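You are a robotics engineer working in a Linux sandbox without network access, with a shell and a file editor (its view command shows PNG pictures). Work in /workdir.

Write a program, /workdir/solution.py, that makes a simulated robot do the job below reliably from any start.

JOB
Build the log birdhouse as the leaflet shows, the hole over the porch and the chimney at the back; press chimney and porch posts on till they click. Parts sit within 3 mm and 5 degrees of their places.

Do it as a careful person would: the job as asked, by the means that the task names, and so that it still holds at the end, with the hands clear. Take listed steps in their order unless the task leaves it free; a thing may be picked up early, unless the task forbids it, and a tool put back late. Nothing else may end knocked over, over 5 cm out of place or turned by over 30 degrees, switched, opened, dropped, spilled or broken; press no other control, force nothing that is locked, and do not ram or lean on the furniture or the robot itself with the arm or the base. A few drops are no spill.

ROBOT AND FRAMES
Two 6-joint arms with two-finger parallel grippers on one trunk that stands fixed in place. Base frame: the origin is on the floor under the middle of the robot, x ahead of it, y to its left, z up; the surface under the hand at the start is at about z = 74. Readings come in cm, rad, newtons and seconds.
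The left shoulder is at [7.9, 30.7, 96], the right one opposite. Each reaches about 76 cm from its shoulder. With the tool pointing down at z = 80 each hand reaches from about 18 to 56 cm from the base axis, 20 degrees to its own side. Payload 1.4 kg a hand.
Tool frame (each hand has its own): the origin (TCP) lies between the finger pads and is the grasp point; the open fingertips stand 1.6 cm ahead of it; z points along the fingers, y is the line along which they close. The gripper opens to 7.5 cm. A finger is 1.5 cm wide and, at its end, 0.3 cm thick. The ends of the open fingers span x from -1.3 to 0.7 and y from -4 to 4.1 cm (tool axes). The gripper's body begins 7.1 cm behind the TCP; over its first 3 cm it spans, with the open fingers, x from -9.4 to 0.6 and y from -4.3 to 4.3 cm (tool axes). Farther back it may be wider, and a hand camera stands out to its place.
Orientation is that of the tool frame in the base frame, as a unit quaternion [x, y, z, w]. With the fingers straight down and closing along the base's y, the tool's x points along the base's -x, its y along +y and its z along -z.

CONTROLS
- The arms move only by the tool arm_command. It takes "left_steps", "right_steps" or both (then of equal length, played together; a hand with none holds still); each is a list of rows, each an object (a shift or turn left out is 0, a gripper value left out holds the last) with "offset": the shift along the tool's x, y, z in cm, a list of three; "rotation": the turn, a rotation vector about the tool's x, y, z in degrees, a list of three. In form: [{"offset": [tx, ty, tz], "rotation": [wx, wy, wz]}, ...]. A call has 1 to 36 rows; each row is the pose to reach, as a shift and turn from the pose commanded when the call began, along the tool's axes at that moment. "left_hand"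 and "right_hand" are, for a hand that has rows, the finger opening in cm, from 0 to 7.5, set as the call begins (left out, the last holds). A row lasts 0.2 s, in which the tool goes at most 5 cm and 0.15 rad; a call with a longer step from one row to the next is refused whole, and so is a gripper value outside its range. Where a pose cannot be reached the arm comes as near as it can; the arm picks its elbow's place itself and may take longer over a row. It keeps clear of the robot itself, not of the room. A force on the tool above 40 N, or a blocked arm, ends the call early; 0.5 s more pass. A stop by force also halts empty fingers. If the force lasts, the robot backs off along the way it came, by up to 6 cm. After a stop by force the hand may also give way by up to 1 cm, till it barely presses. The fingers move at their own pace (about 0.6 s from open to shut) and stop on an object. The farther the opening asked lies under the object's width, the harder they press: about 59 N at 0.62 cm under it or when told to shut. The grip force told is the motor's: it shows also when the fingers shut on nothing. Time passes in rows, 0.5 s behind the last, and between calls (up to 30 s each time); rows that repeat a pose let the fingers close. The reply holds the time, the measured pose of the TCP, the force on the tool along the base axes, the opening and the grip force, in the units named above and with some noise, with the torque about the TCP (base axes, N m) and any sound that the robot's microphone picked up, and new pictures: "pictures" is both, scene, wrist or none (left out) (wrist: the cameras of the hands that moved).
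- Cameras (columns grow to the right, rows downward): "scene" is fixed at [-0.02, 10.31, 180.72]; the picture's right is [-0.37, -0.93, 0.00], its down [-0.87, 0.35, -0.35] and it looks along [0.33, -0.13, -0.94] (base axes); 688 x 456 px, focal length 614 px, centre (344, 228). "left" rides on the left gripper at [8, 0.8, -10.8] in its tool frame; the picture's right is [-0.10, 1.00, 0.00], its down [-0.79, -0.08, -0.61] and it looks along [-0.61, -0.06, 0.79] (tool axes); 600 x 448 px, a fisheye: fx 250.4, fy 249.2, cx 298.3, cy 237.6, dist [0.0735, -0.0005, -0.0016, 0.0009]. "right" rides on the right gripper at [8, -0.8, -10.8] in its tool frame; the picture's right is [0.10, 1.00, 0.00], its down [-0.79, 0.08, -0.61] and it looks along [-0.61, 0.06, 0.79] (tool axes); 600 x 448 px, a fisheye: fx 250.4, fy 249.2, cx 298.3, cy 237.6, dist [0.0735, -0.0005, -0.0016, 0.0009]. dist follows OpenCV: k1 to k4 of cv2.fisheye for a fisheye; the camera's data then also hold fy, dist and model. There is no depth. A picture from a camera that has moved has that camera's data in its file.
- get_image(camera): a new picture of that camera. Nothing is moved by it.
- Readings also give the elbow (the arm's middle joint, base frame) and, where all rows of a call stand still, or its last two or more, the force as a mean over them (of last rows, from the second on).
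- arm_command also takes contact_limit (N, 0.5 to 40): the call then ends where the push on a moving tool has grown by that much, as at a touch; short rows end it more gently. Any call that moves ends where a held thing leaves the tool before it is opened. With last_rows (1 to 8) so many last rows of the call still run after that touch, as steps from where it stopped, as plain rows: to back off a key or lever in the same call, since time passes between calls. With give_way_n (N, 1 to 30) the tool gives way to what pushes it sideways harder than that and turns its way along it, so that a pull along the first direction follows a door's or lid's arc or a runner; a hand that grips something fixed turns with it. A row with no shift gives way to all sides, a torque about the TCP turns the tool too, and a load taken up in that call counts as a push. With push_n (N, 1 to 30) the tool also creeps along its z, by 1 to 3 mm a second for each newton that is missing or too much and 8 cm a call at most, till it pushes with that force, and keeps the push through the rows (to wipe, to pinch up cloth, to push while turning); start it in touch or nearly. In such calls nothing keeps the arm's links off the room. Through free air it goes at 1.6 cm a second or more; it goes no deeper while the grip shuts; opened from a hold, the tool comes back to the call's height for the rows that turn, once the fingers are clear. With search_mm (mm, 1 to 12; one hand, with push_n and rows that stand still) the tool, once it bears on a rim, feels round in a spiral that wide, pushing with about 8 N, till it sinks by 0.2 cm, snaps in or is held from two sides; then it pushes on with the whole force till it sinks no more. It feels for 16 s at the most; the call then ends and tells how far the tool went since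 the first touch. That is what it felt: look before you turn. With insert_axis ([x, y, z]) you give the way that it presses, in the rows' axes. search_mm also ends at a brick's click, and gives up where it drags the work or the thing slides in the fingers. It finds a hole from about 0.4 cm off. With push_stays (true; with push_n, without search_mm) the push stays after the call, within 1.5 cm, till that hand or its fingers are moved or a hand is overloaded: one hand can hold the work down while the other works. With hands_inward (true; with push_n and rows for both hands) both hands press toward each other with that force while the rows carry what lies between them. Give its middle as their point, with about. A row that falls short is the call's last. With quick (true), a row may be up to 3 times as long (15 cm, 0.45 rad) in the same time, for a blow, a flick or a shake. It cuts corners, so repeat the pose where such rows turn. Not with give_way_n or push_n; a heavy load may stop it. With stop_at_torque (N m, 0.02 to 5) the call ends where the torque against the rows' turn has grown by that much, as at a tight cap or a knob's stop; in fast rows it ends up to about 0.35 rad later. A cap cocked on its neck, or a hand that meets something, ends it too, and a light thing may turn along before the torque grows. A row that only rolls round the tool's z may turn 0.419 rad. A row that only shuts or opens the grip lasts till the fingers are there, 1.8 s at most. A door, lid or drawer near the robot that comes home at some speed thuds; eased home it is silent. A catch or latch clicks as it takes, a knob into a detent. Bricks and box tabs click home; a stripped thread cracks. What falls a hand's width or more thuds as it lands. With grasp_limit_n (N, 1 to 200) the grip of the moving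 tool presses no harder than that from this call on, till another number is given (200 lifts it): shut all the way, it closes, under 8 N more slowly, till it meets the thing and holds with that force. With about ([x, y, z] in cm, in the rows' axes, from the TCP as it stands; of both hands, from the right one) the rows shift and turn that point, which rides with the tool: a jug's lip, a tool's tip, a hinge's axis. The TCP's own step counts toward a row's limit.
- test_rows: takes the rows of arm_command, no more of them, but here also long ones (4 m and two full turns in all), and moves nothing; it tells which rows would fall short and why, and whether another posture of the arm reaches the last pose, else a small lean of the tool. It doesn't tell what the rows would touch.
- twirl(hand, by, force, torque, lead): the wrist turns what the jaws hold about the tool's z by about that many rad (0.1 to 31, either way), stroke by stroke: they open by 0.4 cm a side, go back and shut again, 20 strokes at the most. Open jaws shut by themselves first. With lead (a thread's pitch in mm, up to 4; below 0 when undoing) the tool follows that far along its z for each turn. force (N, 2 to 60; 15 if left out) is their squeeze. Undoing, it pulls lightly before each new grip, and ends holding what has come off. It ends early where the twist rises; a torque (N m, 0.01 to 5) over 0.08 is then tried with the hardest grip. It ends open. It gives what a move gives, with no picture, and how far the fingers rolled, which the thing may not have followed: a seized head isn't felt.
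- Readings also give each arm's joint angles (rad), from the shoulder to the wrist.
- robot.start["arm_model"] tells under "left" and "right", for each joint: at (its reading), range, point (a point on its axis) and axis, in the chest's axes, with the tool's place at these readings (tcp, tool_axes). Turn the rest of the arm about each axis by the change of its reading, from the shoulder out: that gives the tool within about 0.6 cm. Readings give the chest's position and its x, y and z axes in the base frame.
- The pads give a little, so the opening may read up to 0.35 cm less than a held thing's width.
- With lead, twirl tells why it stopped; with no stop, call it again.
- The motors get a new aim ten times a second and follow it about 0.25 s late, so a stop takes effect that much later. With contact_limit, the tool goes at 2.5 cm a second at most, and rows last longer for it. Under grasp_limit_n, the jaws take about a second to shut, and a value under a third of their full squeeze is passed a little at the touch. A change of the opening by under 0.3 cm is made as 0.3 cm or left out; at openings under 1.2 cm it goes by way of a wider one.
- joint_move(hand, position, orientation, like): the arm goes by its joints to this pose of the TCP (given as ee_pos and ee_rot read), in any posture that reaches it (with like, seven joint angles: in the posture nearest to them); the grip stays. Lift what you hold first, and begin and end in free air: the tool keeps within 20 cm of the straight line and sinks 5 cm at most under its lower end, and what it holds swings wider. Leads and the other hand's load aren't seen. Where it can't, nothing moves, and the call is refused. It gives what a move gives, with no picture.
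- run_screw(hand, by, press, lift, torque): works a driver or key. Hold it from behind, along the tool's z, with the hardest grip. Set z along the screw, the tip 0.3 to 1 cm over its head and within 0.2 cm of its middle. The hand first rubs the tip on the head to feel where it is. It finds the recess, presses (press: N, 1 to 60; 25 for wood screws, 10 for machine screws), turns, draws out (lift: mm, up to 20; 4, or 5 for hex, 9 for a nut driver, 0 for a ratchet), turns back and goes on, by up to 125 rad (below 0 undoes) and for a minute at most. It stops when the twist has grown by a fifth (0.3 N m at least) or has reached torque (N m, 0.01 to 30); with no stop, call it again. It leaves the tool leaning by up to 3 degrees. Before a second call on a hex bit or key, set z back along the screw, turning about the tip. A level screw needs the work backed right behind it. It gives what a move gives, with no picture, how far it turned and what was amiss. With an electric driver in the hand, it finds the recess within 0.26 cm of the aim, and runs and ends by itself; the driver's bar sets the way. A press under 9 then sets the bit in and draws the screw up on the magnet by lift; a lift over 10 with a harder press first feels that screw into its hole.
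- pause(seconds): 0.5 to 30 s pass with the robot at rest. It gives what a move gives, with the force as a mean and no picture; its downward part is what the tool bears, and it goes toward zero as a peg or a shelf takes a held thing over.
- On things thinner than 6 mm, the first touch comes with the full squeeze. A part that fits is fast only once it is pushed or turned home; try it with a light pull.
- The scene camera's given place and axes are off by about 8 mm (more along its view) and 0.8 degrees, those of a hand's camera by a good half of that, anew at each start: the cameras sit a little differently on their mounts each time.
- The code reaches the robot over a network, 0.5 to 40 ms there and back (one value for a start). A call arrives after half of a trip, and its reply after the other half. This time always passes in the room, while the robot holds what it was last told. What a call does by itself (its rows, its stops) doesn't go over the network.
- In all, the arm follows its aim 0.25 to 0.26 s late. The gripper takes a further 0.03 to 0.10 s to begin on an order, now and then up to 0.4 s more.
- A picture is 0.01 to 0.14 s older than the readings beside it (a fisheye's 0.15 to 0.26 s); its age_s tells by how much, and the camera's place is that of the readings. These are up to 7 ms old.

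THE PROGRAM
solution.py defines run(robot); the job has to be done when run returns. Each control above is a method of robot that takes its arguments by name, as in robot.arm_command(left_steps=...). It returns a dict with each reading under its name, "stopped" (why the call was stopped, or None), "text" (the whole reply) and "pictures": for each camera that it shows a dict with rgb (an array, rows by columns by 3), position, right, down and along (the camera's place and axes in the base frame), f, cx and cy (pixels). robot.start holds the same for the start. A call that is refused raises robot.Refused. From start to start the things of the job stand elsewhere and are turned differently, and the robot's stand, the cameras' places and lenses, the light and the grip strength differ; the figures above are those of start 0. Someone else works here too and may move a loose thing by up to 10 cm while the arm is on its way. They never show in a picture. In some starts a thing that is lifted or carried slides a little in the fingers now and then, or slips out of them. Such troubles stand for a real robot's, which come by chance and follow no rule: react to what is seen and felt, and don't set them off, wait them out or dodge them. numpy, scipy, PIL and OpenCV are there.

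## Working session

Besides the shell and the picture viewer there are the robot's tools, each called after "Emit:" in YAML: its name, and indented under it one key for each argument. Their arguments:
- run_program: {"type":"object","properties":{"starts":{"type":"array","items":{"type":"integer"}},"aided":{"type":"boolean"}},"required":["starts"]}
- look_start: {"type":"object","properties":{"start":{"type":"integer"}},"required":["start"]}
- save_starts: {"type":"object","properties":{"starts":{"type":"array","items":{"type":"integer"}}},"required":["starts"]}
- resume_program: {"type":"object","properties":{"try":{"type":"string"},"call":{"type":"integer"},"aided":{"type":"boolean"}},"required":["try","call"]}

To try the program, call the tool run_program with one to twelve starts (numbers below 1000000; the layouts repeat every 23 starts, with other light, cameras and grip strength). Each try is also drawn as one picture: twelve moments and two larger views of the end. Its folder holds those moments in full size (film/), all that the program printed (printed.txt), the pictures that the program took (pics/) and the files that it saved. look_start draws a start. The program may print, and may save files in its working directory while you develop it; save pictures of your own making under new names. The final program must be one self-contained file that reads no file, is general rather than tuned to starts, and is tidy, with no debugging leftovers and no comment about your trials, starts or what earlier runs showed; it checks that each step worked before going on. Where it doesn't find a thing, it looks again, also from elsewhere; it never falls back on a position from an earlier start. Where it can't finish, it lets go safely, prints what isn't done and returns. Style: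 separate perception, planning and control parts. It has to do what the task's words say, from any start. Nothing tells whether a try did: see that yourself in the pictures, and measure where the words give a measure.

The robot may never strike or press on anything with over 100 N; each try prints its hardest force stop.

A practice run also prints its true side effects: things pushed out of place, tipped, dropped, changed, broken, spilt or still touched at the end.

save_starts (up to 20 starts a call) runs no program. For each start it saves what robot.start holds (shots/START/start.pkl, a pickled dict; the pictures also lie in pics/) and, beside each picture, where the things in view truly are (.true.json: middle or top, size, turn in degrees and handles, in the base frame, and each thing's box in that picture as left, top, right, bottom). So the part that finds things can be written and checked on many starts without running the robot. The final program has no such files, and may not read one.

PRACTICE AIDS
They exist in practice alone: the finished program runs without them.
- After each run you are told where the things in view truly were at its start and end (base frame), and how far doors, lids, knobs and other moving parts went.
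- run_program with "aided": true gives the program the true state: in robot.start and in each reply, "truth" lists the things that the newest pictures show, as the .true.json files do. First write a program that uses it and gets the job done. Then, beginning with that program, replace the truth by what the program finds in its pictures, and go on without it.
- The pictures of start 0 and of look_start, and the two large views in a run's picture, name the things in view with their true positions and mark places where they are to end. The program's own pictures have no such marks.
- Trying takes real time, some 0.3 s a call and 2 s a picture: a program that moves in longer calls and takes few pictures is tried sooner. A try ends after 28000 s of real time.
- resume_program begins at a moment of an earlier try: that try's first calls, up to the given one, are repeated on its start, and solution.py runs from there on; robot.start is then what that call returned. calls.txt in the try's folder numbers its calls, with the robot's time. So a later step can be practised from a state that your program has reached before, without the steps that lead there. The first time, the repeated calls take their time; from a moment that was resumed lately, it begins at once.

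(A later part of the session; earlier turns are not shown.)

```bash
cd /workdir; cat src/30_robot.py; sed -n 1,330p src/40_perception.py
```

```text
# =============================================================================
# The robot: kinematics, its errors, and the hand's outline
# =============================================================================

SIDES = ("left", "right")
POINTING_DOWN = np.diag([-1.0, 1.0, -1.0])
WIDEST = 7.5


def aim(place, yaw=0.0, pitch=0.0, lean=0.0):
    """Tool pose, angles in degrees. The camera looks toward yaw; pitch lowers it."""
    return pose(turn(Z, yaw * DEG) @ turn(X, lean * DEG) @ turn(Y, -pitch * DEG) @ POINTING_DOWN, place)


def read_pose(reply, side):
    return pose(Rotation.from_quat(reply[side + "_ee_rot"]).as_matrix(), reply[side + "_ee_pos"])


class ArmModel:
    """Closed-form kinematics of one arm, and how its true pose differs from the readings.

    Joints: swing, shoulder, elbow, wrist lean, side lean, roll. The errors are
    joint offsets, the camera's mount, the base's place and tilt, and the
    joints' sag per N m; calibration fills them in.
    """

    OFFSETS, MOUNT, BASE, TILT, SAG = slice(0, 6), slice(6, 12), slice(12, 15), slice(15, 17), slice(17, 21)
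    EXPECTED = np.r_[np.zeros(15), 0.0, -0.7, 0.0, 0.04, 0.58, 0.65] * DEG
    SPREAD = np.r_[[2 * DEG] * 6, 0.25, 0.25, 0.5, [0.4 * DEG] * 3, [0.5] * 3, [0.8 * DEG] * 2,
                   np.array([0.1, 0.1, 0.5, 0.5]) * DEG]
    MASSES = np.array([1.0, 1.0, 0.6, 0.7])

    def __init__(self, start, side):
        data, joints = start["arm_model"][side], [0, 1, 3, 4, 5, 6]
        chest = np.array(start["chest position"], float)
        points, axes = np.array(data["point"])[joints] + chest, np.array(data["axis"])[joints]
        tool = pose(Rotation.from_matrix(np.array(data["tool_axes"]).T).as_matrix(), data["tcp"] + chest)
        wrist = points[4] + axes[4] * ((points[5] - points[4]) @ axes[4])
        self.side, self.outward = side, 1 if side == "left" else -1
        self.base = np.r_[points[0, :2], points[1, 2]]
        self.links = np.r_[norm(points[1, :2] - points[0, :2]), norm(np.diff([*points[1:4], wrist], axis=0))]
        self.wrist = apply(inverse(tool), wrist)
        angles = self.solve(tool)[0]
        sense = np.sign((self.chain(angles)[2] * axes).sum(1))
        travel = np.array(data["range"])[joints] - np.array(data["at"])[joints, None]
        self.lowest, self.highest = np.sort(angles[:, None] + sense[:, None] * travel, axis=1).T
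        self.errors = self.EXPECTED.copy()
        self.given_mount = inverse(read_pose(start, side)) @ camera_pose(start["pictures"][side])

    def solve(self, tools):
        """Joint angles of tool poses, and how many cm the arm could still stretch."""
        offset, upper, fore, last = self.links
        R = tools[..., :3, :3]
        wrist = tools[..., :3, 3] + R @ self.wrist - self.base
        swing = np.arctan2(wrist[..., 1], wrist[..., 0])
        local = turn(Z, -swing) @ R @ POINTING_DOWN
        side = np.arcsin(np.clip(-local[..., 1, 2], -1, 1))
        lean = np.arctan2(-local[..., 0, 2], local[..., 2, 2])
        roll = np.arctan2(local[..., 1, 0], local[..., 1, 1])
        out, up = norm(wrist[..., :2]) - offset - last * np.sin(lean), wrist[..., 2] + last * np.cos(lean)
        span = np.hypot(out, up)
        bend = np.arccos(np.clip((span ** 2 - upper ** 2 - fore ** 2) / (2 * upper * fore), -1, 1))
        rise = np.arctan2(up, out) + np.arctan2(fore * np.sin(bend), upper + fore * np.cos(bend))
        return np.stack([swing, rise, bend, lean - rise + bend, side, roll], -1), upper + fore - span

    def chain(self, angles):
        """Tool poses, and a point on and the direction of each joint's axis."""
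        swing, rise, bend, tip, side, roll = np.moveaxis(np.asarray(angles, float), -1, 0)
        plane, lean = turn(Z, swing), tip + rise - bend
        points = [self.base + 0 * plane[..., X]]
        for length, slope in zip(self.links, (0 * rise, rise, rise - bend, lean - np.pi / 2)):
            step = np.cos(slope)[..., None] * plane[..., X] + np.sin(slope)[..., None] * plane[..., Z]
            points.append(points[-1] + length * step)
        leaned = plane @ turn(Y, -lean)
        R = leaned @ turn(X, side) @ turn(Z, roll) @ POINTING_DOWN
        axes = [plane[..., Z], -plane[..., Y], plane[..., Y], -plane[..., Y], leaned[..., X], -R[..., Z]]
        return pose(R, points[-1] - R @ self.wrist), np.stack(points + points[-1:], -2), np.stack(axes, -2)

    def _deflection(self, angles, errors):
        tools, points, axes = self.chain(angles)
        centres = np.stack([points[..., 1:3, :].mean(-2), points[..., 2:4, :].mean(-2), points[..., 4, :],
                            apply(tools, np.array([self.wrist[0], 0, -10.0]))], -2)
        levers = centres[..., None, :, :] - points[..., 1:5, None, :]
        torques = (np.cross(levers, (0, 0, -0.0981)) * axes[..., 1:5, None, :]).sum(-1)
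        deflection = np.zeros_like(angles) + errors[self.OFFSETS]
        deflection[..., 1:5] += (torques * np.triu(np.tile(self.MASSES, (4, 1)))).sum(-1) * errors[self.SAG]
        return deflection

    def _stand(self, errors):
        tilt = from_twist(np.r_[errors[self.BASE], errors[self.TILT], 0])
        return pose(p=self.base) @ tilt @ pose(p=-self.base)

    def true_pose(self, read, errors=None):
        errors = self.errors if errors is None else errors
        angles = self.solve(read)[0]
        return self._stand(errors) @ self.chain(angles + self._deflection(angles, errors))[0]

    def angles_for(self, tools):
        """Joint angles to command for true tool poses, and the room left to their limits in rad."""
        true, stretch = self.solve(inverse(self._stand(self.errors)) @ tools)
        angles = true - self._deflection(true - self.errors[self.OFFSETS], self.errors)
        room = np.minimum(angles - self.lowest, self.highest - angles).min(-1)
        return angles, np.minimum(room, (stretch - 0.3) / 8)

    def mount_error(self, errors=None):
        return from_twist((self.errors if errors is None else errors)[self.MOUNT])

    def mount(self):
        return self.given_mount @ self.mount_error()


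def camera_pose(picture):
    axes = np.array([picture["right"], picture["down"], picture["along"]]).T
    return pose(Rotation.from_matrix(axes).as_matrix(), picture["position"])


# Finger outlines as (x, distance outward from the pad, z) in the tool frame.
FINGER_BACK = np.array([(0.57, 0.24, 1.6), (0.585, 0.755, -1.31), (0.61, 2.27, -5.0), (0.62, 2.35, -7.1)])
FINGER_SLANT = np.array([(-0.37, 0.0, 1.6), (-2.32, 0.035, -0.6), (-6.38, 0.35, -5.0), (-8.3, 0.5, -7.1)])
FINGER_END = np.array([(0.57, 0.0, 1.41), (0.57, 0.24, 1.41)])
PALM = block(-9.4, 0.7, -4.4, 4.4, -10.1, -6.3)


def finger_section(z):
    """Near x, far x and thickness of a finger at a depth z."""
    def along(outline, column):
        return np.interp(-z, -outline[:, Z], outline[:, column])
    return along(FINGER_BACK, X), along(FINGER_SLANT, X), along(FINGER_BACK, Y)


def on_fingers(points, opening):
    """Points of one finger, put on both."""
    points = np.array(points, float) + (0, opening / 2, 0)
    return points, points * (1, -1, 1)


def hand_pieces(opening):
    """Convex pieces of the hand as its own camera sees it."""
    pieces = [PALM, turned([(3.4, -18), (3.4, -10)], (-4.4, 0))]
    for depths in zip(FINGER_BACK[:-1, Z], FINGER_BACK[1:, Z]):
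        sections = [(z, *finger_section(z)) for z in depths]
        corners = [(x, out, z) for z, near, far, thick in sections for x in (near, far) for out in (0, thick)]
        pieces += on_fingers(corners, opening)
    return pieces


def finger_edges(opening):
    """Sample points and directions of the finger edges that stand out against the room."""
    lines = [(*FINGER_BACK[0:2], 8), (*FINGER_BACK[1:3], 12), (*FINGER_SLANT[0:2], 6), (*FINGER_END, 2),
             (FINGER_SLANT[1], FINGER_SLANT[1:3].mean(0), 7)]
    points = np.vstack([a + np.outer((np.arange(n) + 0.7) / (n + 0.4), b - a) for a, b, n in lines])
    tangents = np.vstack([np.tile((b - a) / (2 * n), (n, 1)) for a, b, n in lines])
    return np.vstack(on_fingers(points, opening)), np.vstack(on_fingers(tangents, 0))


def hand_balls(opening, camera):
    """Balls (x, y, z, radius) that fill the hand; camera is its pose in the tool frame."""
    balls, z = [], 1.48
    while z > -6.5:
        near, far, thick = finger_section(z)
        radius, step = thick / 2, max(0.4, 0.6 * thick)
        for x in np.linspace(near - radius, far + radius, int((near - far) / step) + 1):
            balls += [(*centre, radius) for centre in on_fingers((x, radius, z), opening)]
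        z -= step
    balls += [(x, y, -7.6, 1.0) for x in np.linspace(-8.5, -0.3, 8) for y in np.linspace(-3.5, 3.5, 7)]
    balls += [(x, y, -9.6, 1.8) for x in np.linspace(-7.8, -1.0, 4) for y in (-2.7, 0, 2.7)]
    balls += [(-4.4, 0, z, radius) for z, radius in ((-12.5, 4.0), (-15, 4.2), (-17.5, 4.5))]
    balls += [(x, camera[Y, 3], -11.5, 1.1) for x in (1.5, 3, 4.5, 6)]
    balls += [(*apply(camera, np.array([0, 0, depth])), 1.9) for depth in (-0.8, -2.2)]
    return np.array(balls)


# =============================================================================
# Perception: pictures, edge fits, finding parts, and calibration
# =============================================================================

def ramp(value, low, high):
    return np.clip((value - low) / (high - low), 0, 1)


def sample(image, pixels, how=cv2.INTER_LINEAR):
    """Image values at a 2-D array of pixel positions; zero outside."""
    return cv2.remap(image, np.ascontiguousarray(pixels, np.float32), None, how)


class View:
    """A fisheye picture of a wrist camera, with the pose of the camera and its hand."""

    def __init__(self, model, reply, picture):
        self.model, self.opening = model, reply[model.side + "_width"]
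        self.read = read_pose(reply, model.side)
        self.given_mount = inverse(self.read) @ camera_pose(picture)
        self.focal = np.array([picture["f"], picture["fy"]])
        self.centre = np.array([picture["cx"], picture["cy"]]) - 0.5
        self.distortion = np.r_[np.array(picture["dist"])[::-1], 1]
        self.rgb = picture["rgb"]
        red, green, blue = np.moveaxis(self.rgb.astype(np.float32), 2, 0)
        tones = np.dstack([(red + green + blue) / 3, red - blue, 1.5 * green - 0.75 * (red + blue)])
        self.tones = cv2.GaussianBlur(tones, (0, 0), 0.6)
        self.wobble = np.zeros(6)
        self._colours = None
        self.place()
        self.open = self._open_pixels()

    def camera_for(self, errors):
        return self.model.true_pose(self.read, errors) @ self.given_mount @ self.model.mount_error(errors)

    def place(self):
        self.camera = self.camera_for(self.model.errors) @ from_twist(self.wobble)
        self.tool = self.camera @ inverse(self.given_mount @ self.model.mount_error())
        self.eye = self.camera[:3, 3]

    def pixels_of(self, local):
        """Pixel positions of points in the camera's frame."""
        across = np.hypot(local[..., X], local[..., Y]) + 1e-9
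        angle = np.arctan2(across, local[..., Z])
        scale = angle * np.polyval(self.distortion, angle * angle) / across
        return local[..., :2] * scale[..., None] * self.focal + self.centre

    def project(self, points):
        return self.pixels_of((points - self.eye) @ self.camera[:3, :3])

    def _open_pixels(self):
        """Mask of the pixels inside the lens that the hand does not cover."""
        mask = np.zeros(self.rgb.shape[:2], np.uint8)
        cv2.circle(mask, tuple(int(c) for c in self.centre), 296, 1, -1)
        for piece in hand_pieces(self.opening):
            points = (piece[:, None] + piece[None]).reshape(-1, 3) / 2
            outline = cv2.convexHull(self.project(apply(self.tool, points)).round().astype(np.int32))
            cv2.fillConvexPoly(mask, outline, 0)
        return cv2.erode(mask, np.ones((7, 7)), borderValue=0).astype(np.float32)

    def shows(self, points):
        """Which points fall on open pixels."""
        if not len(points):
            return np.zeros(0, bool)
        return sample(self.open, self.project(points)[None], cv2.INTER_NEAREST)[0] > 0

    @property
    def colours(self):
        """How warm, green, bright and unlike the table each pixel is, from 0 to 1."""
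        if self._colours is None:
            self._colours = self._classify()
        return self._colours

    def _classify(self):
        smooth = cv2.GaussianBlur(self.rgb.astype(np.float32), (0, 0), 0.8)
        red, green, blue = np.moveaxis(np.log(smooth + 15) - 0.6 * np.log(268 - smooth), 2, 0)
        tint = np.dstack([red - blue, green - (red + blue) / 2, (red + green + blue) / 3])
        spots = np.array(list(itertools.product(np.arange(30, 62), np.arange(-45, 46), [TABLE])))
        spots = spots[self.shows(spots)]
        seen = sample(tint, self.project(spots)[None])[0] if len(spots) > 50 else tint[self.open > 0]
        table = np.median(seen[seen[:, 0] <= np.median(seen[:, 0])], axis=0)
        tint[..., 2] -= table[2]
        tint[..., :2] -= table[:2] * np.exp(0.5 * np.minimum(tint[..., 2:], 0))
        bare = (np.abs(tint) < (0.22, 0.08, 0.5)).all(2) * self.open
        local = cv2.resize(np.dstack([tint * bare[..., None], bare]), None, fx=0.25, fy=0.25,
                           interpolation=cv2.INTER_AREA)
        local = cv2.resize(cv2.GaussianBlur(local, (0, 0), 6), self.open.shape[::-1])
        warmth, greenness, light = np.moveaxis(tint - local[..., :3] / (local[..., 3:] + 0.02), 2, 0)
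        green = ramp(greenness - 0.3 * np.maximum(warmth, 0), 0.12, 0.24) * (1 - ramp(light, 0.9, 1.3))
        warm, bright = ramp(warmth, 0.18, 0.34), ramp(light, 0.2, 0.45)
        solid = np.maximum.reduce([warm, green, bright])
        return np.dstack([np.maximum(warm, bright) * (1 - green), green, bright * (1 - ramp(warmth, 0.3, 0.6)),
                          solid]).astype(np.float32)

    def hidden(self, points, things, own=None):
        """Which points lie behind any of the things."""
        hidden = np.zeros(len(points), bool)
        for thing in things:
            into, rest = inverse(thing.pose), np.flatnonzero(~hidden)
            grow, short = (-0.01, 0.05) if thing is own else (0.04, 0.3)
            hidden[rest] = thing.shape.hides(apply(into, self.eye), apply(into, points[rest]), grow, short)
        return hidden


class Edges:
    """Model edge points of one rigid body that a view should show, and where it shows them."""

    def __init__(self, view, points, tangents):
        self.view, self.points, self.tangents = view, points, tangents

    @classmethod
    def of(cls, view, body, others):
        """The edges of a body, which is a list of things; the first one gives the frame."""
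        points, tangents = [], []
        for thing in body:
            shape = thing.shape
            toward = unit(apply(inverse(thing.pose), view.eye) - shape.points)
            facing = np.sort([(toward * shape.left).sum(1), (toward * shape.right).sum(1)], axis=0)
            keep = np.flatnonzero((facing[1] > 0) & ((facing[0] <= 0) | shape.sharp & (facing[0] > 0.25)))
            keep = keep[view.shows(apply(thing.pose, shape.points[keep]))]
            keep = keep[~view.hidden(apply(thing.pose, shape.points[keep]), list(body) + list(others), thing)]
            local = inverse(body[0].pose) @ thing.pose
            points.append(apply(local, shape.points[keep]))
            tangents.append(shape.tangents[keep] @ local[:3, :3].T)
        return cls(view, np.vstack(points), np.vstack(tangents))

    def search(self, relative, reach):
        """Finds the picture's edge near each point, for the body at a pose in the camera's frame."""
        expected = self.view.pixels_of(apply(relative, self.points))
        stretch = 100 * (self.view.pixels_of(apply(relative, self.points + 0.01 * self.tangents)) - expected)
        along, self.weights = unit(stretch), np.clip(norm(stretch) / 2.5, 0.4, 3)
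        self.normals = along[:, ::-1] * (-1, 1)
        offsets = np.arange(-reach - 1.5, reach + 1.6, 0.5)
        slope = self._slopes(expected, along, offsets)
        before, here, after = slope[:, :-2], slope[:, 1:-1], slope[:, 2:]
        merit = here * (here >= before) * (here > after) * np.exp(-0.5 * (offsets[2:-2] / (0.62 * reach)) ** 2)
        best = np.arange(len(merit)), merit.argmax(1)
        bend = np.minimum(before[best] - 2 * here[best] + after[best], -1e-3)
        found = offsets[2:-2][best[1]] + np.clip(0.25 * (before[best] - after[best]) / bend, -0.5, 0.5)
        self.pixels = expected + found[:, None] * self.normals
        self.strength = np.where(merit[best] > 0, here[best], 0)

    def _slopes(self, pixels, along, offsets):
        lines = pixels[:, None] + offsets[:, None] * self.normals[:, None]
        profile = sum(sample(self.view.tones, lines + side * along[:, None], cv2.INTER_CUBIC)
                      for side in (-1.2, 0, 1.2)) / 3
        return norm(profile[:, 2:] - profile[:, :-2])

    def misses(self, relative):
        return ((self.pixels - self.view.pixels_of(apply(relative, self.points))) * self.normals).sum(1)

    def jacobian(self, relative):
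        """Pixels that each point moves across its edge for a twist of the body."""
        steps = relative @ pose(p=1e-3 * np.eye(4, 3))
        across = (self.view.pixels_of(apply(steps, self.points)) * self.normals).sum(2)
        slopes = (across[:3] - across[3]).T * 1e3
        return np.c_[slopes, np.cross(self.points, slopes)]

    def equations(self, relative, tolerance):
        """Normal equations for a twist of the body, with far misses weighted down."""
        miss, jacobian = self.misses(relative), self.jacobian(relative)
        weight = 0.8 * self.weights * ramp(self.strength, 3, 25) ** 2 / (1 + (miss / tolerance) ** 2) ** 2
        return jacobian.T * weight @ jacobian, jacobian.T @ (weight * miss)

    def agreement(self, relative):
        """From 0 to 1 for each point: how surely the picture has an edge there."""
        return ramp(self.strength, 4, 12) * (1 - ramp(np.abs(self.misses(relative)), 0.7, 1.5))


class Outline(Edges):
    """Edges that are only sought where a large convex thing ends and the table begins."""

    def _slopes(self, pixels, along, offsets):
        outward = np.sign(((pixels - (pixels.min(0) + pixels.max(0)) / 2) * self.normals).sum(1))[:, None]

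        def solid(distances):
            return np.mean([sample(self.view.colours, pixels[:, None] + (offsets[1:-1] + d * outward)[..., None]
                                   * self.normals[:, None])[..., SOLID] for d in distances], axis=0)

        return 40 * np.maximum(solid((-1, -3, -6, -10, -15)) - solid((1, 2, 3)) - 0.4, 0)


COARSE, MEDIUM, FINE = (10, 7, 5, 3, 2, 2), (5, 3, 2, 2), (3, 2, 2)
ON_TABLE = np.array([1.0, 1.0, 0.08, 0.15 * DEG, 0.15 * DEG, 10 * DEG])
FREE = np.array([1.0, 1.0, 1.0, 3 * DEG, 3 * DEG, 5 * DEG])
NEARBY = np.array([0.3, 0.3, 0.2, 0.4 * DEG, 0.4 * DEG, 1 * DEG])
PLAY = np.array([0.07, 0.07, 0.04, 0.12 * DEG, 0.12 * DEG, 0.3 * DEG])
IN_HAND = np.array([0.25, 0.05, 0.25, 0.7 * DEG, 2 * DEG, 0.7 * DEG])
SLID = np.array([0.9, 0.07, 0.6, 1 * DEG, 12 * DEG, 1 * DEG])
WOBBLE = np.array([0.04] * 3 + [0.07 * DEG] * 3)


class Fit:
    """Moves a body from its given pose till its edges lie on those of the views.

    The spread tells how far it may be off, along and about the axes of a frame.
    The support is the share of its expected edges that the pictures confirm.
    While that is poor, the fit starts again from other poses.
    """

    def __init__(self, views, body, others=(), spread=ON_TABLE, reaches=MEDIUM, frame=None, restarts=0,
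                 enough=0.82, finder=Edges):
        self.start = body[0].pose
        into_axes = adjoint(inverse(pose(p=self.start[:3, 3]) if frame is None else frame) @ self.start)
        self.prior = into_axes.T / spread ** 2 @ into_axes
        self.edges = [e for e in (finder.of(view, body, others) for view in views) if len(e.points) >= 8]
        self.count = sum(len(edges.points) for edges in self.edges)
        best = self._descend(self.start, reaches)
        if restarts and self.edges:
            best = self._descend(self._improve(best, restarts, enough)[1], (2,))
        self.support, self.pose = best

    def _improve(self, best, restarts, enough):
        """Tries steps that move the edges by a few pixels, and now and then a fresh start."""
        jacobian = np.vstack([edges.jacobian(self.relative(edges)) for edges in self.edges])
        visible = jacobian.T @ jacobian / len(jacobian)
        near, far = (np.linalg.cholesky(np.linalg.inv(m)) for m in (2 * self.prior + visible / 6, 1.5 * self.prior))
        for number, kick in enumerate(np.random.default_rng(0).normal(size=(restarts, 6))):
            if best[0] > enough:
                break
            if number % 3 == 2:
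                result = self._descend(self.start @ from_twist(far @ kick), COARSE)
            else:
                result = self._descend(best[1] @ from_twist(near @ kick), MEDIUM)
            best = max(best, result, key=self._merit)
        return best

    def _merit(self, result):
        support, where = result
        offset = to_twist(inverse(self.start) @ where)
        return support - 0.03 * np.log1p(offset @ self.prior @ offset / 4)

    def _descend(self, start, reaches):
        self.pose = start
        for reach in reaches:
            for edges in self.edges:
                edges.search(self.relative(edges), reach)
            for _ in range(2):
                stiffness, pull = self.prior, -self.prior @ to_twist(inverse(self.start) @ self.pose)
                for edges in self.edges:
                    matrix, vector = self._equations(edges, 0.4 * reach, shaky=len(self.edges) > 1)
                    stiffness, pull = stiffness + matrix, pull + vector
                self.pose = self.pose @ from_twist(np.linalg.solve(stiffness, pull))
        confirmed = sum(edges.weights @ edges.agreement(self.relative(edges)) for edges in self.edges)
        return confirmed / (sum(edges.weights.sum() for edges in self.edges) + 5), self.pose

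    def relative(self, edges):
        return inverse(edges.view.camera) @ self.pose

    def _equations(self, edges, tolerance, shaky):
        matrix, vector = edges.equations(self.relative(edges), tolerance)
        if not shaky:
            return matrix, vector
        carry = adjoint(inverse(self.relative(edges)))
        soften = np.linalg.inv(np.eye(6) + matrix @ (carry * WOBBLE ** 2) @ carry.T)
        return soften @ matrix, soften @ vector


def best_views(views, thing, others, count):
    """The views that show a thing largest and most fully."""
    probes = apply(thing.pose, thing.kind.hull.points[::3])
    probes += 0.15 * (thing.middle - probes)
    rated = []
    for view in views:
        shown = view.shows(probes)
        if shown.mean() > 0.3:
            shown[shown] = ~view.hidden(probes[shown], others)
            offset = view.eye - thing.middle
            rated.append((shown.mean() ** 2 * (0.3 + unit(offset)[Z]) / norm(offset) ** 2, view))
    return [view for merit, view in sorted(rated, key=lambda r: -r[0])[:count] if merit > 0]


def colour_share(views, thing, others=()):
    """How much of what the views show at a thing's place has its colour."""
    probes = apply(thing.pose, thing.kind.hull.points)
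    probes += 0.3 * (probes.mean(0) - probes)
    values = [np.zeros(1)]
    for view in views:
        shown = probes[view.shows(probes)]
        shown = shown[~view.hidden(shown, others)]
        if len(shown):
            values.append(sample(view.colours, view.project(shown)[None])[0, :, thing.kind.colour])
    return np.concatenate(values).mean()


class Map:
    """What the views show at a few heights over the table, as seen from above."""

    CELL, HEIGHTS = 0.4, (1.0, 3.5, 6.0)

    def __init__(self, views, others=(), low=(12, -64), high=(80, 60), heights=HEIGHTS):
        xs, ys = (np.arange(a, b, self.CELL) for a, b in zip(low, high))
        self.cells = np.stack(np.meshgrid(xs, ys, indexing="ij"), -1)
        self.heights = heights
        masks = [self._mask(view, others) for view in views]
        self.layers = [self._layer(views, masks, TABLE + height) for height in heights]

    @staticmethod
    def _mask(view, others):
        mask = view.open.copy()
        for piece in (apply(thing.pose, p) for thing in others for p in thing.shape.pieces):
            if apply(inverse(view.camera), piece)[:, Z].min() > 0:
                cv2.fillConvexPoly(mask, cv2.convexHull(view.project(piece).round().astype(np.int32)), 0)
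        return mask

    def _layer(self, views, masks, z):
        points = np.insert(self.cells, Z, z, axis=-1)
        total, weights = 0.7e-3, 1e-3
        for view, mask in zip(views, masks):
            pixels, offset = view.project(points), view.eye - points
            weight = (sample(mask, pixels) * (30 / norm(offset)) ** 2 * unit(offset)[..., Z] ** 2)[..., None]
            total, weights = total + weight * sample(view.colours, pixels), weights + weight
        return ramp(total / weights, 0.45, 0.92).astype(np.float32)

    def candidates(self, kind, rest):
        """Yields the matches (score, pose on the table) of a kind in a resting pose, best first."""
        reach = int(kind.hull.radius / self.CELL) + 4
        grid = np.stack(np.meshgrid(*[np.arange(-reach, reach + 1) * self.CELL] * 2, indexing="ij"), -1)
        yaws = np.arange(0, np.pi, (15 if kind.hull.radius < 4 else 6) * DEG)
        scores = np.array([self._match(kind, spin(Z, yaw) @ rest, grid) for yaw in yaws])
        best = scores.max(0)
        while True:
            cell = np.unravel_index(best.argmax(), best.shape)
            where = pose(turn(Z, yaws[scores[:, cell[0], cell[1]].argmax()]), np.r_[self.cells[cell], TABLE])
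            yield best[cell], where
            best[self.under(Thing(kind, where @ rest), 1.2)] = -1

    def under(self, thing, margin):
        """Mask of the cells that a thing stands on."""
        points = np.insert(self.cells.reshape(-1, 2), Z, TABLE + self.heights[0], axis=1)
```

```bash
cd /workdir; sed -n 330,760p src/40_perception.py
```

```text
        points = np.insert(self.cells.reshape(-1, 2), Z, TABLE + self.heights[0], axis=1)
        near = thing.kind.hull.distance(apply(inverse(thing.pose), points), margin + 0.1) < margin
        return near.reshape(self.cells.shape[:2])

    def erase(self, thing):
        self.layers[0][self.under(thing, 0.4)] = 0

    def _match(self, kind, where, grid):
        distances = [kind.hull.distance(apply(inverse(where), np.insert(grid.reshape(-1, 2), Z, z, axis=1)), 3)
                     .reshape(grid.shape[:2]) for z in self.heights]
        inside = [(d < -0.1) / (np.array(distances) < -0.1).sum() for d in distances]
        around = [(d > 0.35) & (distances[0] < 1.1) for d in distances]
        shares = np.array([0.7, 0.2, 0.1][:len(self.heights)])
        score = 0
        for layer, body, ring, share in zip(self.layers, inside, around, shares / shares.sum()):
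            for channel, kernel in ((kind.colour, body), (SOLID, -share * ring / ring.sum())):
                if kernel.any():
                    score = score + cv2.filter2D(layer[..., channel], -1, kernel, borderType=cv2.BORDER_CONSTANT)
        return score


class Ground:
    """The table top: its near edge, and where things stand that are not known parts."""

    FOREIGN_HEIGHT = 22.0

    def __init__(self, views, things):
        chart = Map(views, things, heights=(0.3,))
        self.origin, self.size = chart.cells[0, 0], chart.cells.shape[:2]
        self.near_edge = min(apply(thing.pose, thing.shape.corners)[:, X].min() for thing in things)
        solid = (chart.layers[0][..., SOLID] > 0.65) & (self.field(things) > 0.8)
        solid = (solid & (chart.cells[..., X] > self.near_edge + 1)).astype(np.uint8)
        solid = cv2.morphologyEx(solid, cv2.MORPH_OPEN, np.ones((2, 2)))
        self.foreign = self._distances(1 - solid) - self._distances(solid)
        _, _, stats, centres = cv2.connectedComponentsWithStats(solid)
        areas, places = stats[1:, cv2.CC_STAT_AREA] * Map.CELL ** 2, self.origin + centres[1:, ::-1] * Map.CELL
        self.blobs = [(area, np.r_[place, TABLE + 1]) for area, place in zip(areas, places) if area > 2]

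    @staticmethod
    def _distances(mask):
        return np.minimum(cv2.distanceTransform(mask, cv2.DIST_L2, 5) * Map.CELL, 50)

    def _cells(self, points):
        return ((points[..., :2] - self.origin) / Map.CELL).round().astype(np.int32)

    def field(self, things):
        """Each cell's distance from the things, as seen from above."""
        free = np.ones(self.size, np.uint8)
        for thing in things:
            corners = self._cells(apply(thing.pose, thing.shape.corners))
            cv2.fillConvexPoly(free, cv2.convexHull(np.ascontiguousarray(corners[:, ::-1])), 0)
        return self._distances(free)

    def lookup(self, field, points):
        return field[tuple(np.moveaxis(np.clip(self._cells(points), 0, np.array(self.size) - 1), -1, 0))]

    def from_foreign(self, points):
        return np.maximum(self.lookup(self.foreign, points), points[..., Z] - TABLE - self.FOREIGN_HEIGHT)


def rest_of(thing):
    """The way of resting on the table that is nearest to the thing's pose."""
    rests = np.array(list(itertools.chain(*thing.kind.rests)))[:, None] @ thing.kind.symmetries
    return max(rests.reshape(-1, 4, 4), key=lambda rest: rest[Z, :3] @ thing.pose[Z, :3])


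def level(thing):
    """The pose of the thing resting on the table that is nearest to its own."""
    rest = rest_of(thing)
    flat = thing.pose @ inverse(rest)
    return pose(turn(Z, heading(flat)), (flat[X, 3], flat[Y, 3], TABLE)) @ rest


def overlap(a, b):
    """Whether two things would take up the same room."""
    probes = [apply(inverse(q.pose) @ p.pose, (p.kind.hull.points + p.kind.hull.points.mean(0)) / 2)
              for p, q in ((a, b), (b, a))]
    return min(b.kind.hull.distance(probes[0], 1).min(), a.kind.hull.distance(probes[1], 1).min()) < 0


def find_parts(views, wanted, known):
    """Finds loose parts on the table, large ones first; wanted counts them by kind.

    Returns the sure finds, and the doubtful ones in the order in which they deserve a closer look.
    """
    chart, found, doubtful, sought = Map(views, known), [], [], Counter(wanted)
    sought[BACK_GABLE] += sought.pop(FRONT_GABLE, 0)

    def missing(kind):
        return sum(thing.kind is kind for thing in found) < sought[kind]

    def is_free(thing):
        return not any(overlap(thing, other) for other in found + list(known))

    for thing in known:
        chart.erase(thing)
    for kind in sorted(sought, key=lambda k: -k.shape.radius):
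        for rests in (r for r in kind.rests if missing(kind)):
            for score, where in itertools.islice(chart.candidates(kind, rests[0]), sought[kind] + 6):
                if score < 0.2 or not missing(kind):
                    break
                thing = confirm(views, [Thing(kind, where @ rest) for rest in rests], found + list(known))
                thing.merit = thing.support + 0.5 * score
                if thing.support > 0.8 and score > 0.5 and is_free(thing):
                    found.append(thing)
                    chart.erase(thing)
                else:
                    doubtful.append(thing)
    doubtful.sort(key=lambda thing: -thing.merit)
    for thing in doubtful:
        if thing.support > 0.66 and missing(thing.kind) and is_free(thing):
            found.append(thing)
    doubtful = [thing for thing in doubtful if missing(thing.kind) and is_free(thing)]
    sure = [thing for thing in found if settle_details(views, thing, wanted, found + list(known))]
    sure = [thing for thing in sure if sum(other.kind is thing.kind for other in sure) <= wanted[thing.kind]]
    return sure, [thing for thing in found if thing not in sure] + doubtful


def likely_places(ground, doubtful, wanted, known):
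    """Where to look for parts that are wanted: at doubtful finds, and at unexplained patches of about their size."""
    areas = [np.prod(np.sort(kind.shape.high - kind.shape.low)[1:]) for kind in wanted]
    patches = [place for area, place in ground.blobs if 0.25 * min(areas) < area < 3 * max(areas)]
    places = [(2 * thing.support, thing.middle) for thing in doubtful if thing.support > 0.38]
    places += [(1.0, place) for place in patches]
    middles = np.array([thing.middle for thing in known])
    places.sort(key=lambda lead: norm(middles - lead[1]).min() / 25 - lead[0])
    return [place for _, place in places if abs(place[Y]) < 58 and place[X] < 76]


def settle_details(views, thing, wanted, others):
    """Tells which gable it is and which way round the roof stands; False if the views leave that open."""
    others = [other for other in others if other is not thing]
    if thing.kind in GABLES:
        kinds = [kind for kind in GABLES if wanted[kind]]
        if len(kinds) > 1:
            hole = entrance_evidence(views, thing, others)
            if hole is None:
                return False
            kinds = [FRONT_GABLE if hole > 0.4 else BACK_GABLE]
        thing.kind, thing.shape = kinds[0], kinds[0].shape
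    elif thing.kind is ROOF:
        peg = peg_evidence(views, thing, others)
        thing.pose = thing.pose @ HALF_TURN if peg < 0 else thing.pose
        return abs(peg) > 0.15
    return True


def peg_evidence(views, roof, others):
    """How much brighter the place of the roof's light peg looks than the same place at the other end."""
    ends = np.array([[(0, end * CHIMNEY_Y + y, RIDGE + 0.6) for y in (-0.15, 0, 0.15)] for end in (1, -1)])
    contrasts = []
    for view in best_views(views, roof, others, 6):
        points = apply(Fit([view], [roof], others, NEARBY, FINE).pose, ends.reshape(-1, 3))
        if view.shows(points).all():
            here, there = sample(view.tones, view.project(points).reshape(2, 3, 2))[..., 0].mean(1)
            contrasts.append(np.log((here + 10) / (there + 10)))
    return np.mean(contrasts) if contrasts else 0.0


def entrance_evidence(views, gable, others):
    """How much of an entrance hole's rim the views confirm on a gable; None if none shows its face."""
    trial, scores = Thing(FRONT_GABLE, gable.pose), []
    for view in views:
        if abs(unit(view.eye - gable.middle) @ gable.pose[:3, Y]) > 0.35 and norm(view.eye - gable.middle) < 50:
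            fit = Fit([view], [trial], others, NEARBY, FINE)
            for edges in fit.edges if fit.support > 0.4 else ():
                on_rim = norm(edges.points[:, [X, Z]] - (0, 2.8)) < 1.5
                if on_rim.sum() > 18:
                    scores.append(edges.agreement(fit.relative(edges))[on_rim].mean())
    return np.median(scores) if scores else None


def fit_part(views, thing, others, spread, reaches=COARSE[1:]):
    """Fits a part. A log is also tried one notch's edge farther along, where it looks much the same."""
    best = Fit(views, [thing], others, spread, reaches, restarts=3)
    if thing.kind in LOGS and best.support < 0.93:
        shifted = [Fit(views, [thing.at(best.pose @ shift(x))], others, spread) for x in (1.1, -1.1)]
        best = max([best] + shifted, key=lambda fit: fit.support)
    return best


def confirm(views, guesses, others):
    """Fits each guess at one thing on the table and returns the best, with its support.

    A tall thing hides the table behind it, so it may stand nearer than it seemed.
    """
    chosen, height = best_views(views, guesses[0], others, 3), guesses[0].middle[Z] - TABLE
    nearer = unit(sum((view.eye - guesses[0].middle) * (1, 1, 0) for view in chosen) + np.zeros(3))
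    spread, fits = ON_TABLE * np.r_[0.7, 0.7, 1, 1, 1, 0.7], []
    for step in np.arange(0, 0.7 * height, 1.3):
        if not fits or max(fit.support for fit in fits) < 0.66:
            fits += [fit_part(chosen, guess.at(pose(p=step * nearer) @ guess.pose), others, spread) for guess in guesses]
    best = max(fits, key=lambda fit: fit.support)
    thing = guesses[0].at(level(guesses[0].at(best.pose)))
    thing.support = best.support if colour_share(chosen, thing, others) > 0.4 else 0
    return thing


def register(view, things):
    """Corrects a view's camera pose, from scratch, by the known things; tells whether that worked."""
    view.wobble = np.zeros(6)
    view.place()
    near = sorted((t for t in things if view.shows(t.middle[None])[0]), key=lambda t: norm(t.middle - view.eye))[:7]
    if len(near) < 2:
        return False
    fit = Fit([view], near, [t for t in things if t not in near], NEARBY * 2, COARSE[1:], restarts=6)
    if fit.support > 0.6:
        view.wobble = to_twist(inverse(view.camera) @ near[0].pose @ inverse(fit.pose) @ view.camera)
        view.place()
    return fit.support > 0.6


def has_gone(view, thing, others):
    """Whether a view clearly shows bare table where a thing was."""
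    probes = apply(thing.pose, thing.kind.hull.points)
    probes = probes + 0.3 * (probes.mean(0) - probes)
    shown = probes[view.shows(probes)]
    shown = shown[~view.hidden(shown, others)]
    if norm(thing.middle - view.eye) > 35 or len(shown) < 0.6 * len(probes):
        return False
    return sample(view.colours, view.project(shown)[None])[0, :, SOLID].mean() < 0.3


def sight_part(view, thing, others):
    """Fits a loose part in a close view. A small part may also lie the other way round."""
    spread, guesses = NEARBY * (2, 2, 0.8, 1, 1, 4), [thing]
    if thing.kind in (CHIMNEY, POST):
        about_middle = pose(p=thing.middle)
        guesses.append(thing.at(about_middle @ HALF_TURN @ inverse(about_middle) @ thing.pose))
    return max((fit_part([view], guess, others, spread, COARSE) for guess in guesses), key=lambda fit: fit.support)


def sight_held(view, held):
    """Fits the part in the hand; unless it is plainly where it was, also as if it had slid."""
    pads, body = view.tool @ shift(z=0.8), [held.at(view.tool @ held.pose)]
    best = Fit([view], body, (), IN_HAND, MEDIUM, pads, restarts=24, enough=0.88)
    if best.support < 0.76:
        slid = Fit([view], body, (), SLID, (20, 14) + COARSE, pads, restarts=60)
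        slid = Fit([view], [held.at(slid.pose)], (), IN_HAND, MEDIUM, pads, restarts=24, enough=0.88)
        best = slid if slid.support > best.support + 0.03 else best
    return best


def sight_house(view, house, others):
    return Fit([view], house, others, NEARBY * (2, 2, 0.6, 0.6, 0.6, 1.5), (20, 14) + COARSE, restarts=24)


def sight_closely(view, thing, others):
    """The pose of one part of a body that has been fitted as a whole; its parts have a little play."""
    fit = Fit([view], [thing], others, PLAY, FINE, frame=pose(p=thing.middle))
    return fit.pose if fit.support > 0.5 else thing.pose


def misfit(thing, goal):
    """How far a thing's farthest end is from where it should be, sideways and upward."""
    half = (thing.shape.high - thing.shape.low) / 2
    reach = half * (half == half.max())
    ends = thing.shape.middle + np.array([reach, -reach]) * 0.7
    offsets = apply(thing.pose, ends) - apply(goal, ends)
    return norm(offsets[:, :2]).max(), offsets[:, Z].max()


def lock_on_floor(view, near, turns):
    """A sure fit of the floor near a pose in a view whose camera may be some degrees off, or None."""
    def fit(start):
        plate = Thing(FLOOR, start)
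        plate.shape = FLOOR.hull
        spread = FREE * (3, 3, 3, 0.7, 0.7, 1)
        start = Fit([view], [plate], spread=spread, reaches=(36, 28, 20, 14, 9, 6), finder=Outline).pose
        start = Fit([view], [Thing(FLOOR, start)], spread=FREE, reaches=COARSE[1:4]).pose
        return Fit([view], [Thing(FLOOR, start)], spread=FREE, restarts=6)

    def starts():
        yield from (near @ rest for rest in turns)
        chart = Map([view], (), near[:2, 3] - 18, near[:2, 3] + 18, heights=(PLATE - 0.3,))
        where = next(chart.candidates(FLOOR, pose()))[1]
        where = min((where @ rest for rest in FLOOR.rests[0]), key=lambda start: gap(start, near)[1])
        yield from (where @ rest for rest in turns)

    return next((f for f in map(fit, starts()) if f.support > 0.72 and f.count > 250), None)


def refind_house(view, house, others):
    """A sure fit of the house in a view, when it may have been shifted and turned a good way; or None."""
    near = house[0].pose
    chart = Map([view], others, near[:2, 3] - 22, near[:2, 3] + 22, heights=(PLATE - 0.3,))
    where = next(chart.candidates(FLOOR, pose()))[1]
    where = min((where @ rest for rest in FLOOR.rests[0]), key=lambda start: gap(start, near)[1])
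    nearer = unit((view.eye - where[:3, 3]) * (1, 1, 0))
    for start in [near] + [pose(p=step * nearer) @ where for step in (0, 1.5, 3)]:
        body = [thing.at(start @ inverse(near) @ thing.pose) for thing in house]
        fit = Fit([view], body, others, ON_TABLE * (2, 2, 2, 2, 2, 1), (20, 14) + COARSE, restarts=12)
        if fit.support > 0.62:
            return fit
    return None


def measure_mount(model, views):
    """Finds the camera's true mount from the fingers; returns the information on it."""
    prior = np.diag(model.SPREAD[model.MOUNT] ** -2)
    fingers = [Edges(view, *finger_edges(view.opening)) for view in views]
    for reach in (14, 10) + COARSE + FINE:
        stiffness, pull = prior, -prior @ model.errors[model.MOUNT]
        for edges in fingers:
            mount = edges.view.given_mount @ model.mount_error()
            edges.search(inverse(mount), reach)
            matrix, vector = edges.equations(inverse(mount), 0.5 * reach)
            carry = adjoint(mount)
            stiffness, pull = stiffness + carry.T @ matrix @ carry, pull - carry.T @ vector
        model.errors[model.MOUNT] += np.linalg.solve(stiffness, pull)
    return stiffness


class Calibration:
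    """Fits the arms' errors and the poses of things on the table to what many views show."""

    def __init__(self, models, mount_information):
        self.models, self.size = list(models), len(ArmModel.SPREAD)
        self.expected = [model.errors.copy() for model in self.models]
        self.priors = [np.diag(ArmModel.SPREAD ** -2) for _ in self.models]
        for prior, information in zip(self.priors, mount_information):
            prior[ArmModel.MOUNT, ArmModel.MOUNT] = information
        self.sightings = []

    def run(self, views):
        """Calibrates on the floor, then on the logs too. Returns the floor, or None if the views disagree."""
        floor = self.start_on_floor(views)
        if floor is None:
            return None
        things = [floor] + find_parts(views, Counter({kind: kind.count for kind in LOGS}), [floor])[0]
        if np.mean([register(view, things) for view in views]) < 0.65:
            return None
        self.refine(views, things, (3, 3, 2, 2))
        return floor

    def start_on_floor(self, views):
        """Finds the floor with each arm and fits both arms to it. Returns it, or None."""
        floors = {}
        for model in self.models * 2:
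            if not floors.get(model):
                hints = [floor.pose for floor in floors.values() if floor]
                floors[model] = self._lock_on([view for view in views if view.model is model], hints)
        if not all(floors.values()):
            return None
        floor = floors[self.models[0]]
        self.sightings = [(view, floor, *rest) for view, _, *rest in self.sightings]
        self.solve(4)
        for view in views:
            view.place()
        return floor

    def _lock_on(self, views, hints):
        chart, before = Map(views, (), (18, -36), (76, 36), heights=(PLATE - 0.3,)), list(self.sightings)
        for where in hints + [where for _, where in itertools.islice(chart.candidates(FLOOR, pose()), 3)]:
            floor, locked = Thing(FLOOR, where), []
            ranked = best_views(views, floor, (), 7)
            for view in ranked + ranked:
                if view in locked:
                    continue
                if not locked and view not in ranked[:5]:
                    break
                view.place()
                fit = lock_on_floor(view, floor.pose, FLOOR.rests[0][:1 if locked else 4])
                if fit:
                    if not locked:
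                        floor.pose = level(floor.at(fit.pose))
                    locked.append(view)
                    self.add(floor, fit.edges[0], fit.relative(fit.edges[0]))
                    self.solve(2)
            if len(locked) >= 3:
                return floor
            self.sightings = list(before)
        return None

    def add(self, thing, edges, relative, tolerance=0.8):
        self.sightings.append((edges.view, thing, relative, *edges.equations(relative, tolerance)))

    def refine(self, views, things, reaches):
        """Looks for the things' edges in all views and fits everything to them, again and again."""
        seen = [(thing, Edges.of(view, [thing], [t for t in things if t is not thing]))
                for view in views for thing in things if norm(thing.middle - view.eye) < 48]
        seen = [(thing, edges) for thing, edges in seen if len(edges.points) > 20]
        for reach in reaches:
            self.sightings = []
            for thing, edges in seen:
                relative = inverse(edges.view.camera) @ thing.pose
                edges.search(relative, reach)
                if reach > 2 or edges.agreement(relative).mean() > 0.35:
                    self.add(thing, edges, relative, 0.4 * reach)
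            self.solve(1)

    def solve(self, rounds):
        views = list(dict.fromkeys(s[0] for s in self.sightings))
        things = list(dict.fromkeys(s[1] for s in self.sightings))
        sizes = [self.size] * len(self.models) + [6] * len(views) + [3] * len(things)
        index = dict(zip(self.models + views + things, np.split(np.arange(sum(sizes)), np.cumsum(sizes)[:-1])))
        for _ in range(rounds):
            step = np.linalg.solve(*self._equations(views, things, index, sum(sizes)))
            for model in self.models:
                model.errors += step[index[model]]
            for view in views:
                view.wobble += step[index[view]]
                view.place()
            for thing in things:
                x, y, yaw = step[index[thing]]
                thing.pose = pose(turn(Z, yaw) @ thing.pose[:3, :3], thing.pose[:3, 3] + (x, y, 0))

    def _equations(self, views, things, index, size):
        stiffness, pull = np.eye(size) * 1e-2, np.zeros(size)

        def add(keys, jacobian, matrix, vector):
            where = np.concatenate([index[key] for key in keys])
            stiffness[np.ix_(where, where)] += jacobian.T @ matrix @ jacobian
            pull[where] += jacobian.T @ vector

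        for model, prior, expected in zip(self.models, self.priors, self.expected):
            add([model], np.eye(self.size), prior, prior @ (expected - model.errors))
        slopes = {}
        for view in views:
            weight = np.diag(WOBBLE ** -2) / (1 + ((view.wobble / WOBBLE) ** 2).sum() / 40)
            add([view], np.eye(6), weight, -weight @ view.wobble)
            cameras = np.array([view.camera_for(view.model.errors + 1e-5 * e) for e in np.eye(self.size + 1, self.size)])
            slopes[view] = np.c_[to_twist(inverse(cameras[-1]) @ cameras[:-1]).T * 1e5, np.eye(6)]
        for view, thing, seen, matrix, vector in self.sightings:
            relative = inverse(view.camera) @ thing.pose
            jacobian = np.c_[-adjoint(inverse(relative)) @ slopes[view],
                             adjoint(pose(thing.pose[:3, :3].T))[:, [0, 1, 5]]]
            add([view.model, view, thing], jacobian, matrix, vector - matrix @ to_twist(inverse(seen) @ relative))
        return stiffness, pull
```

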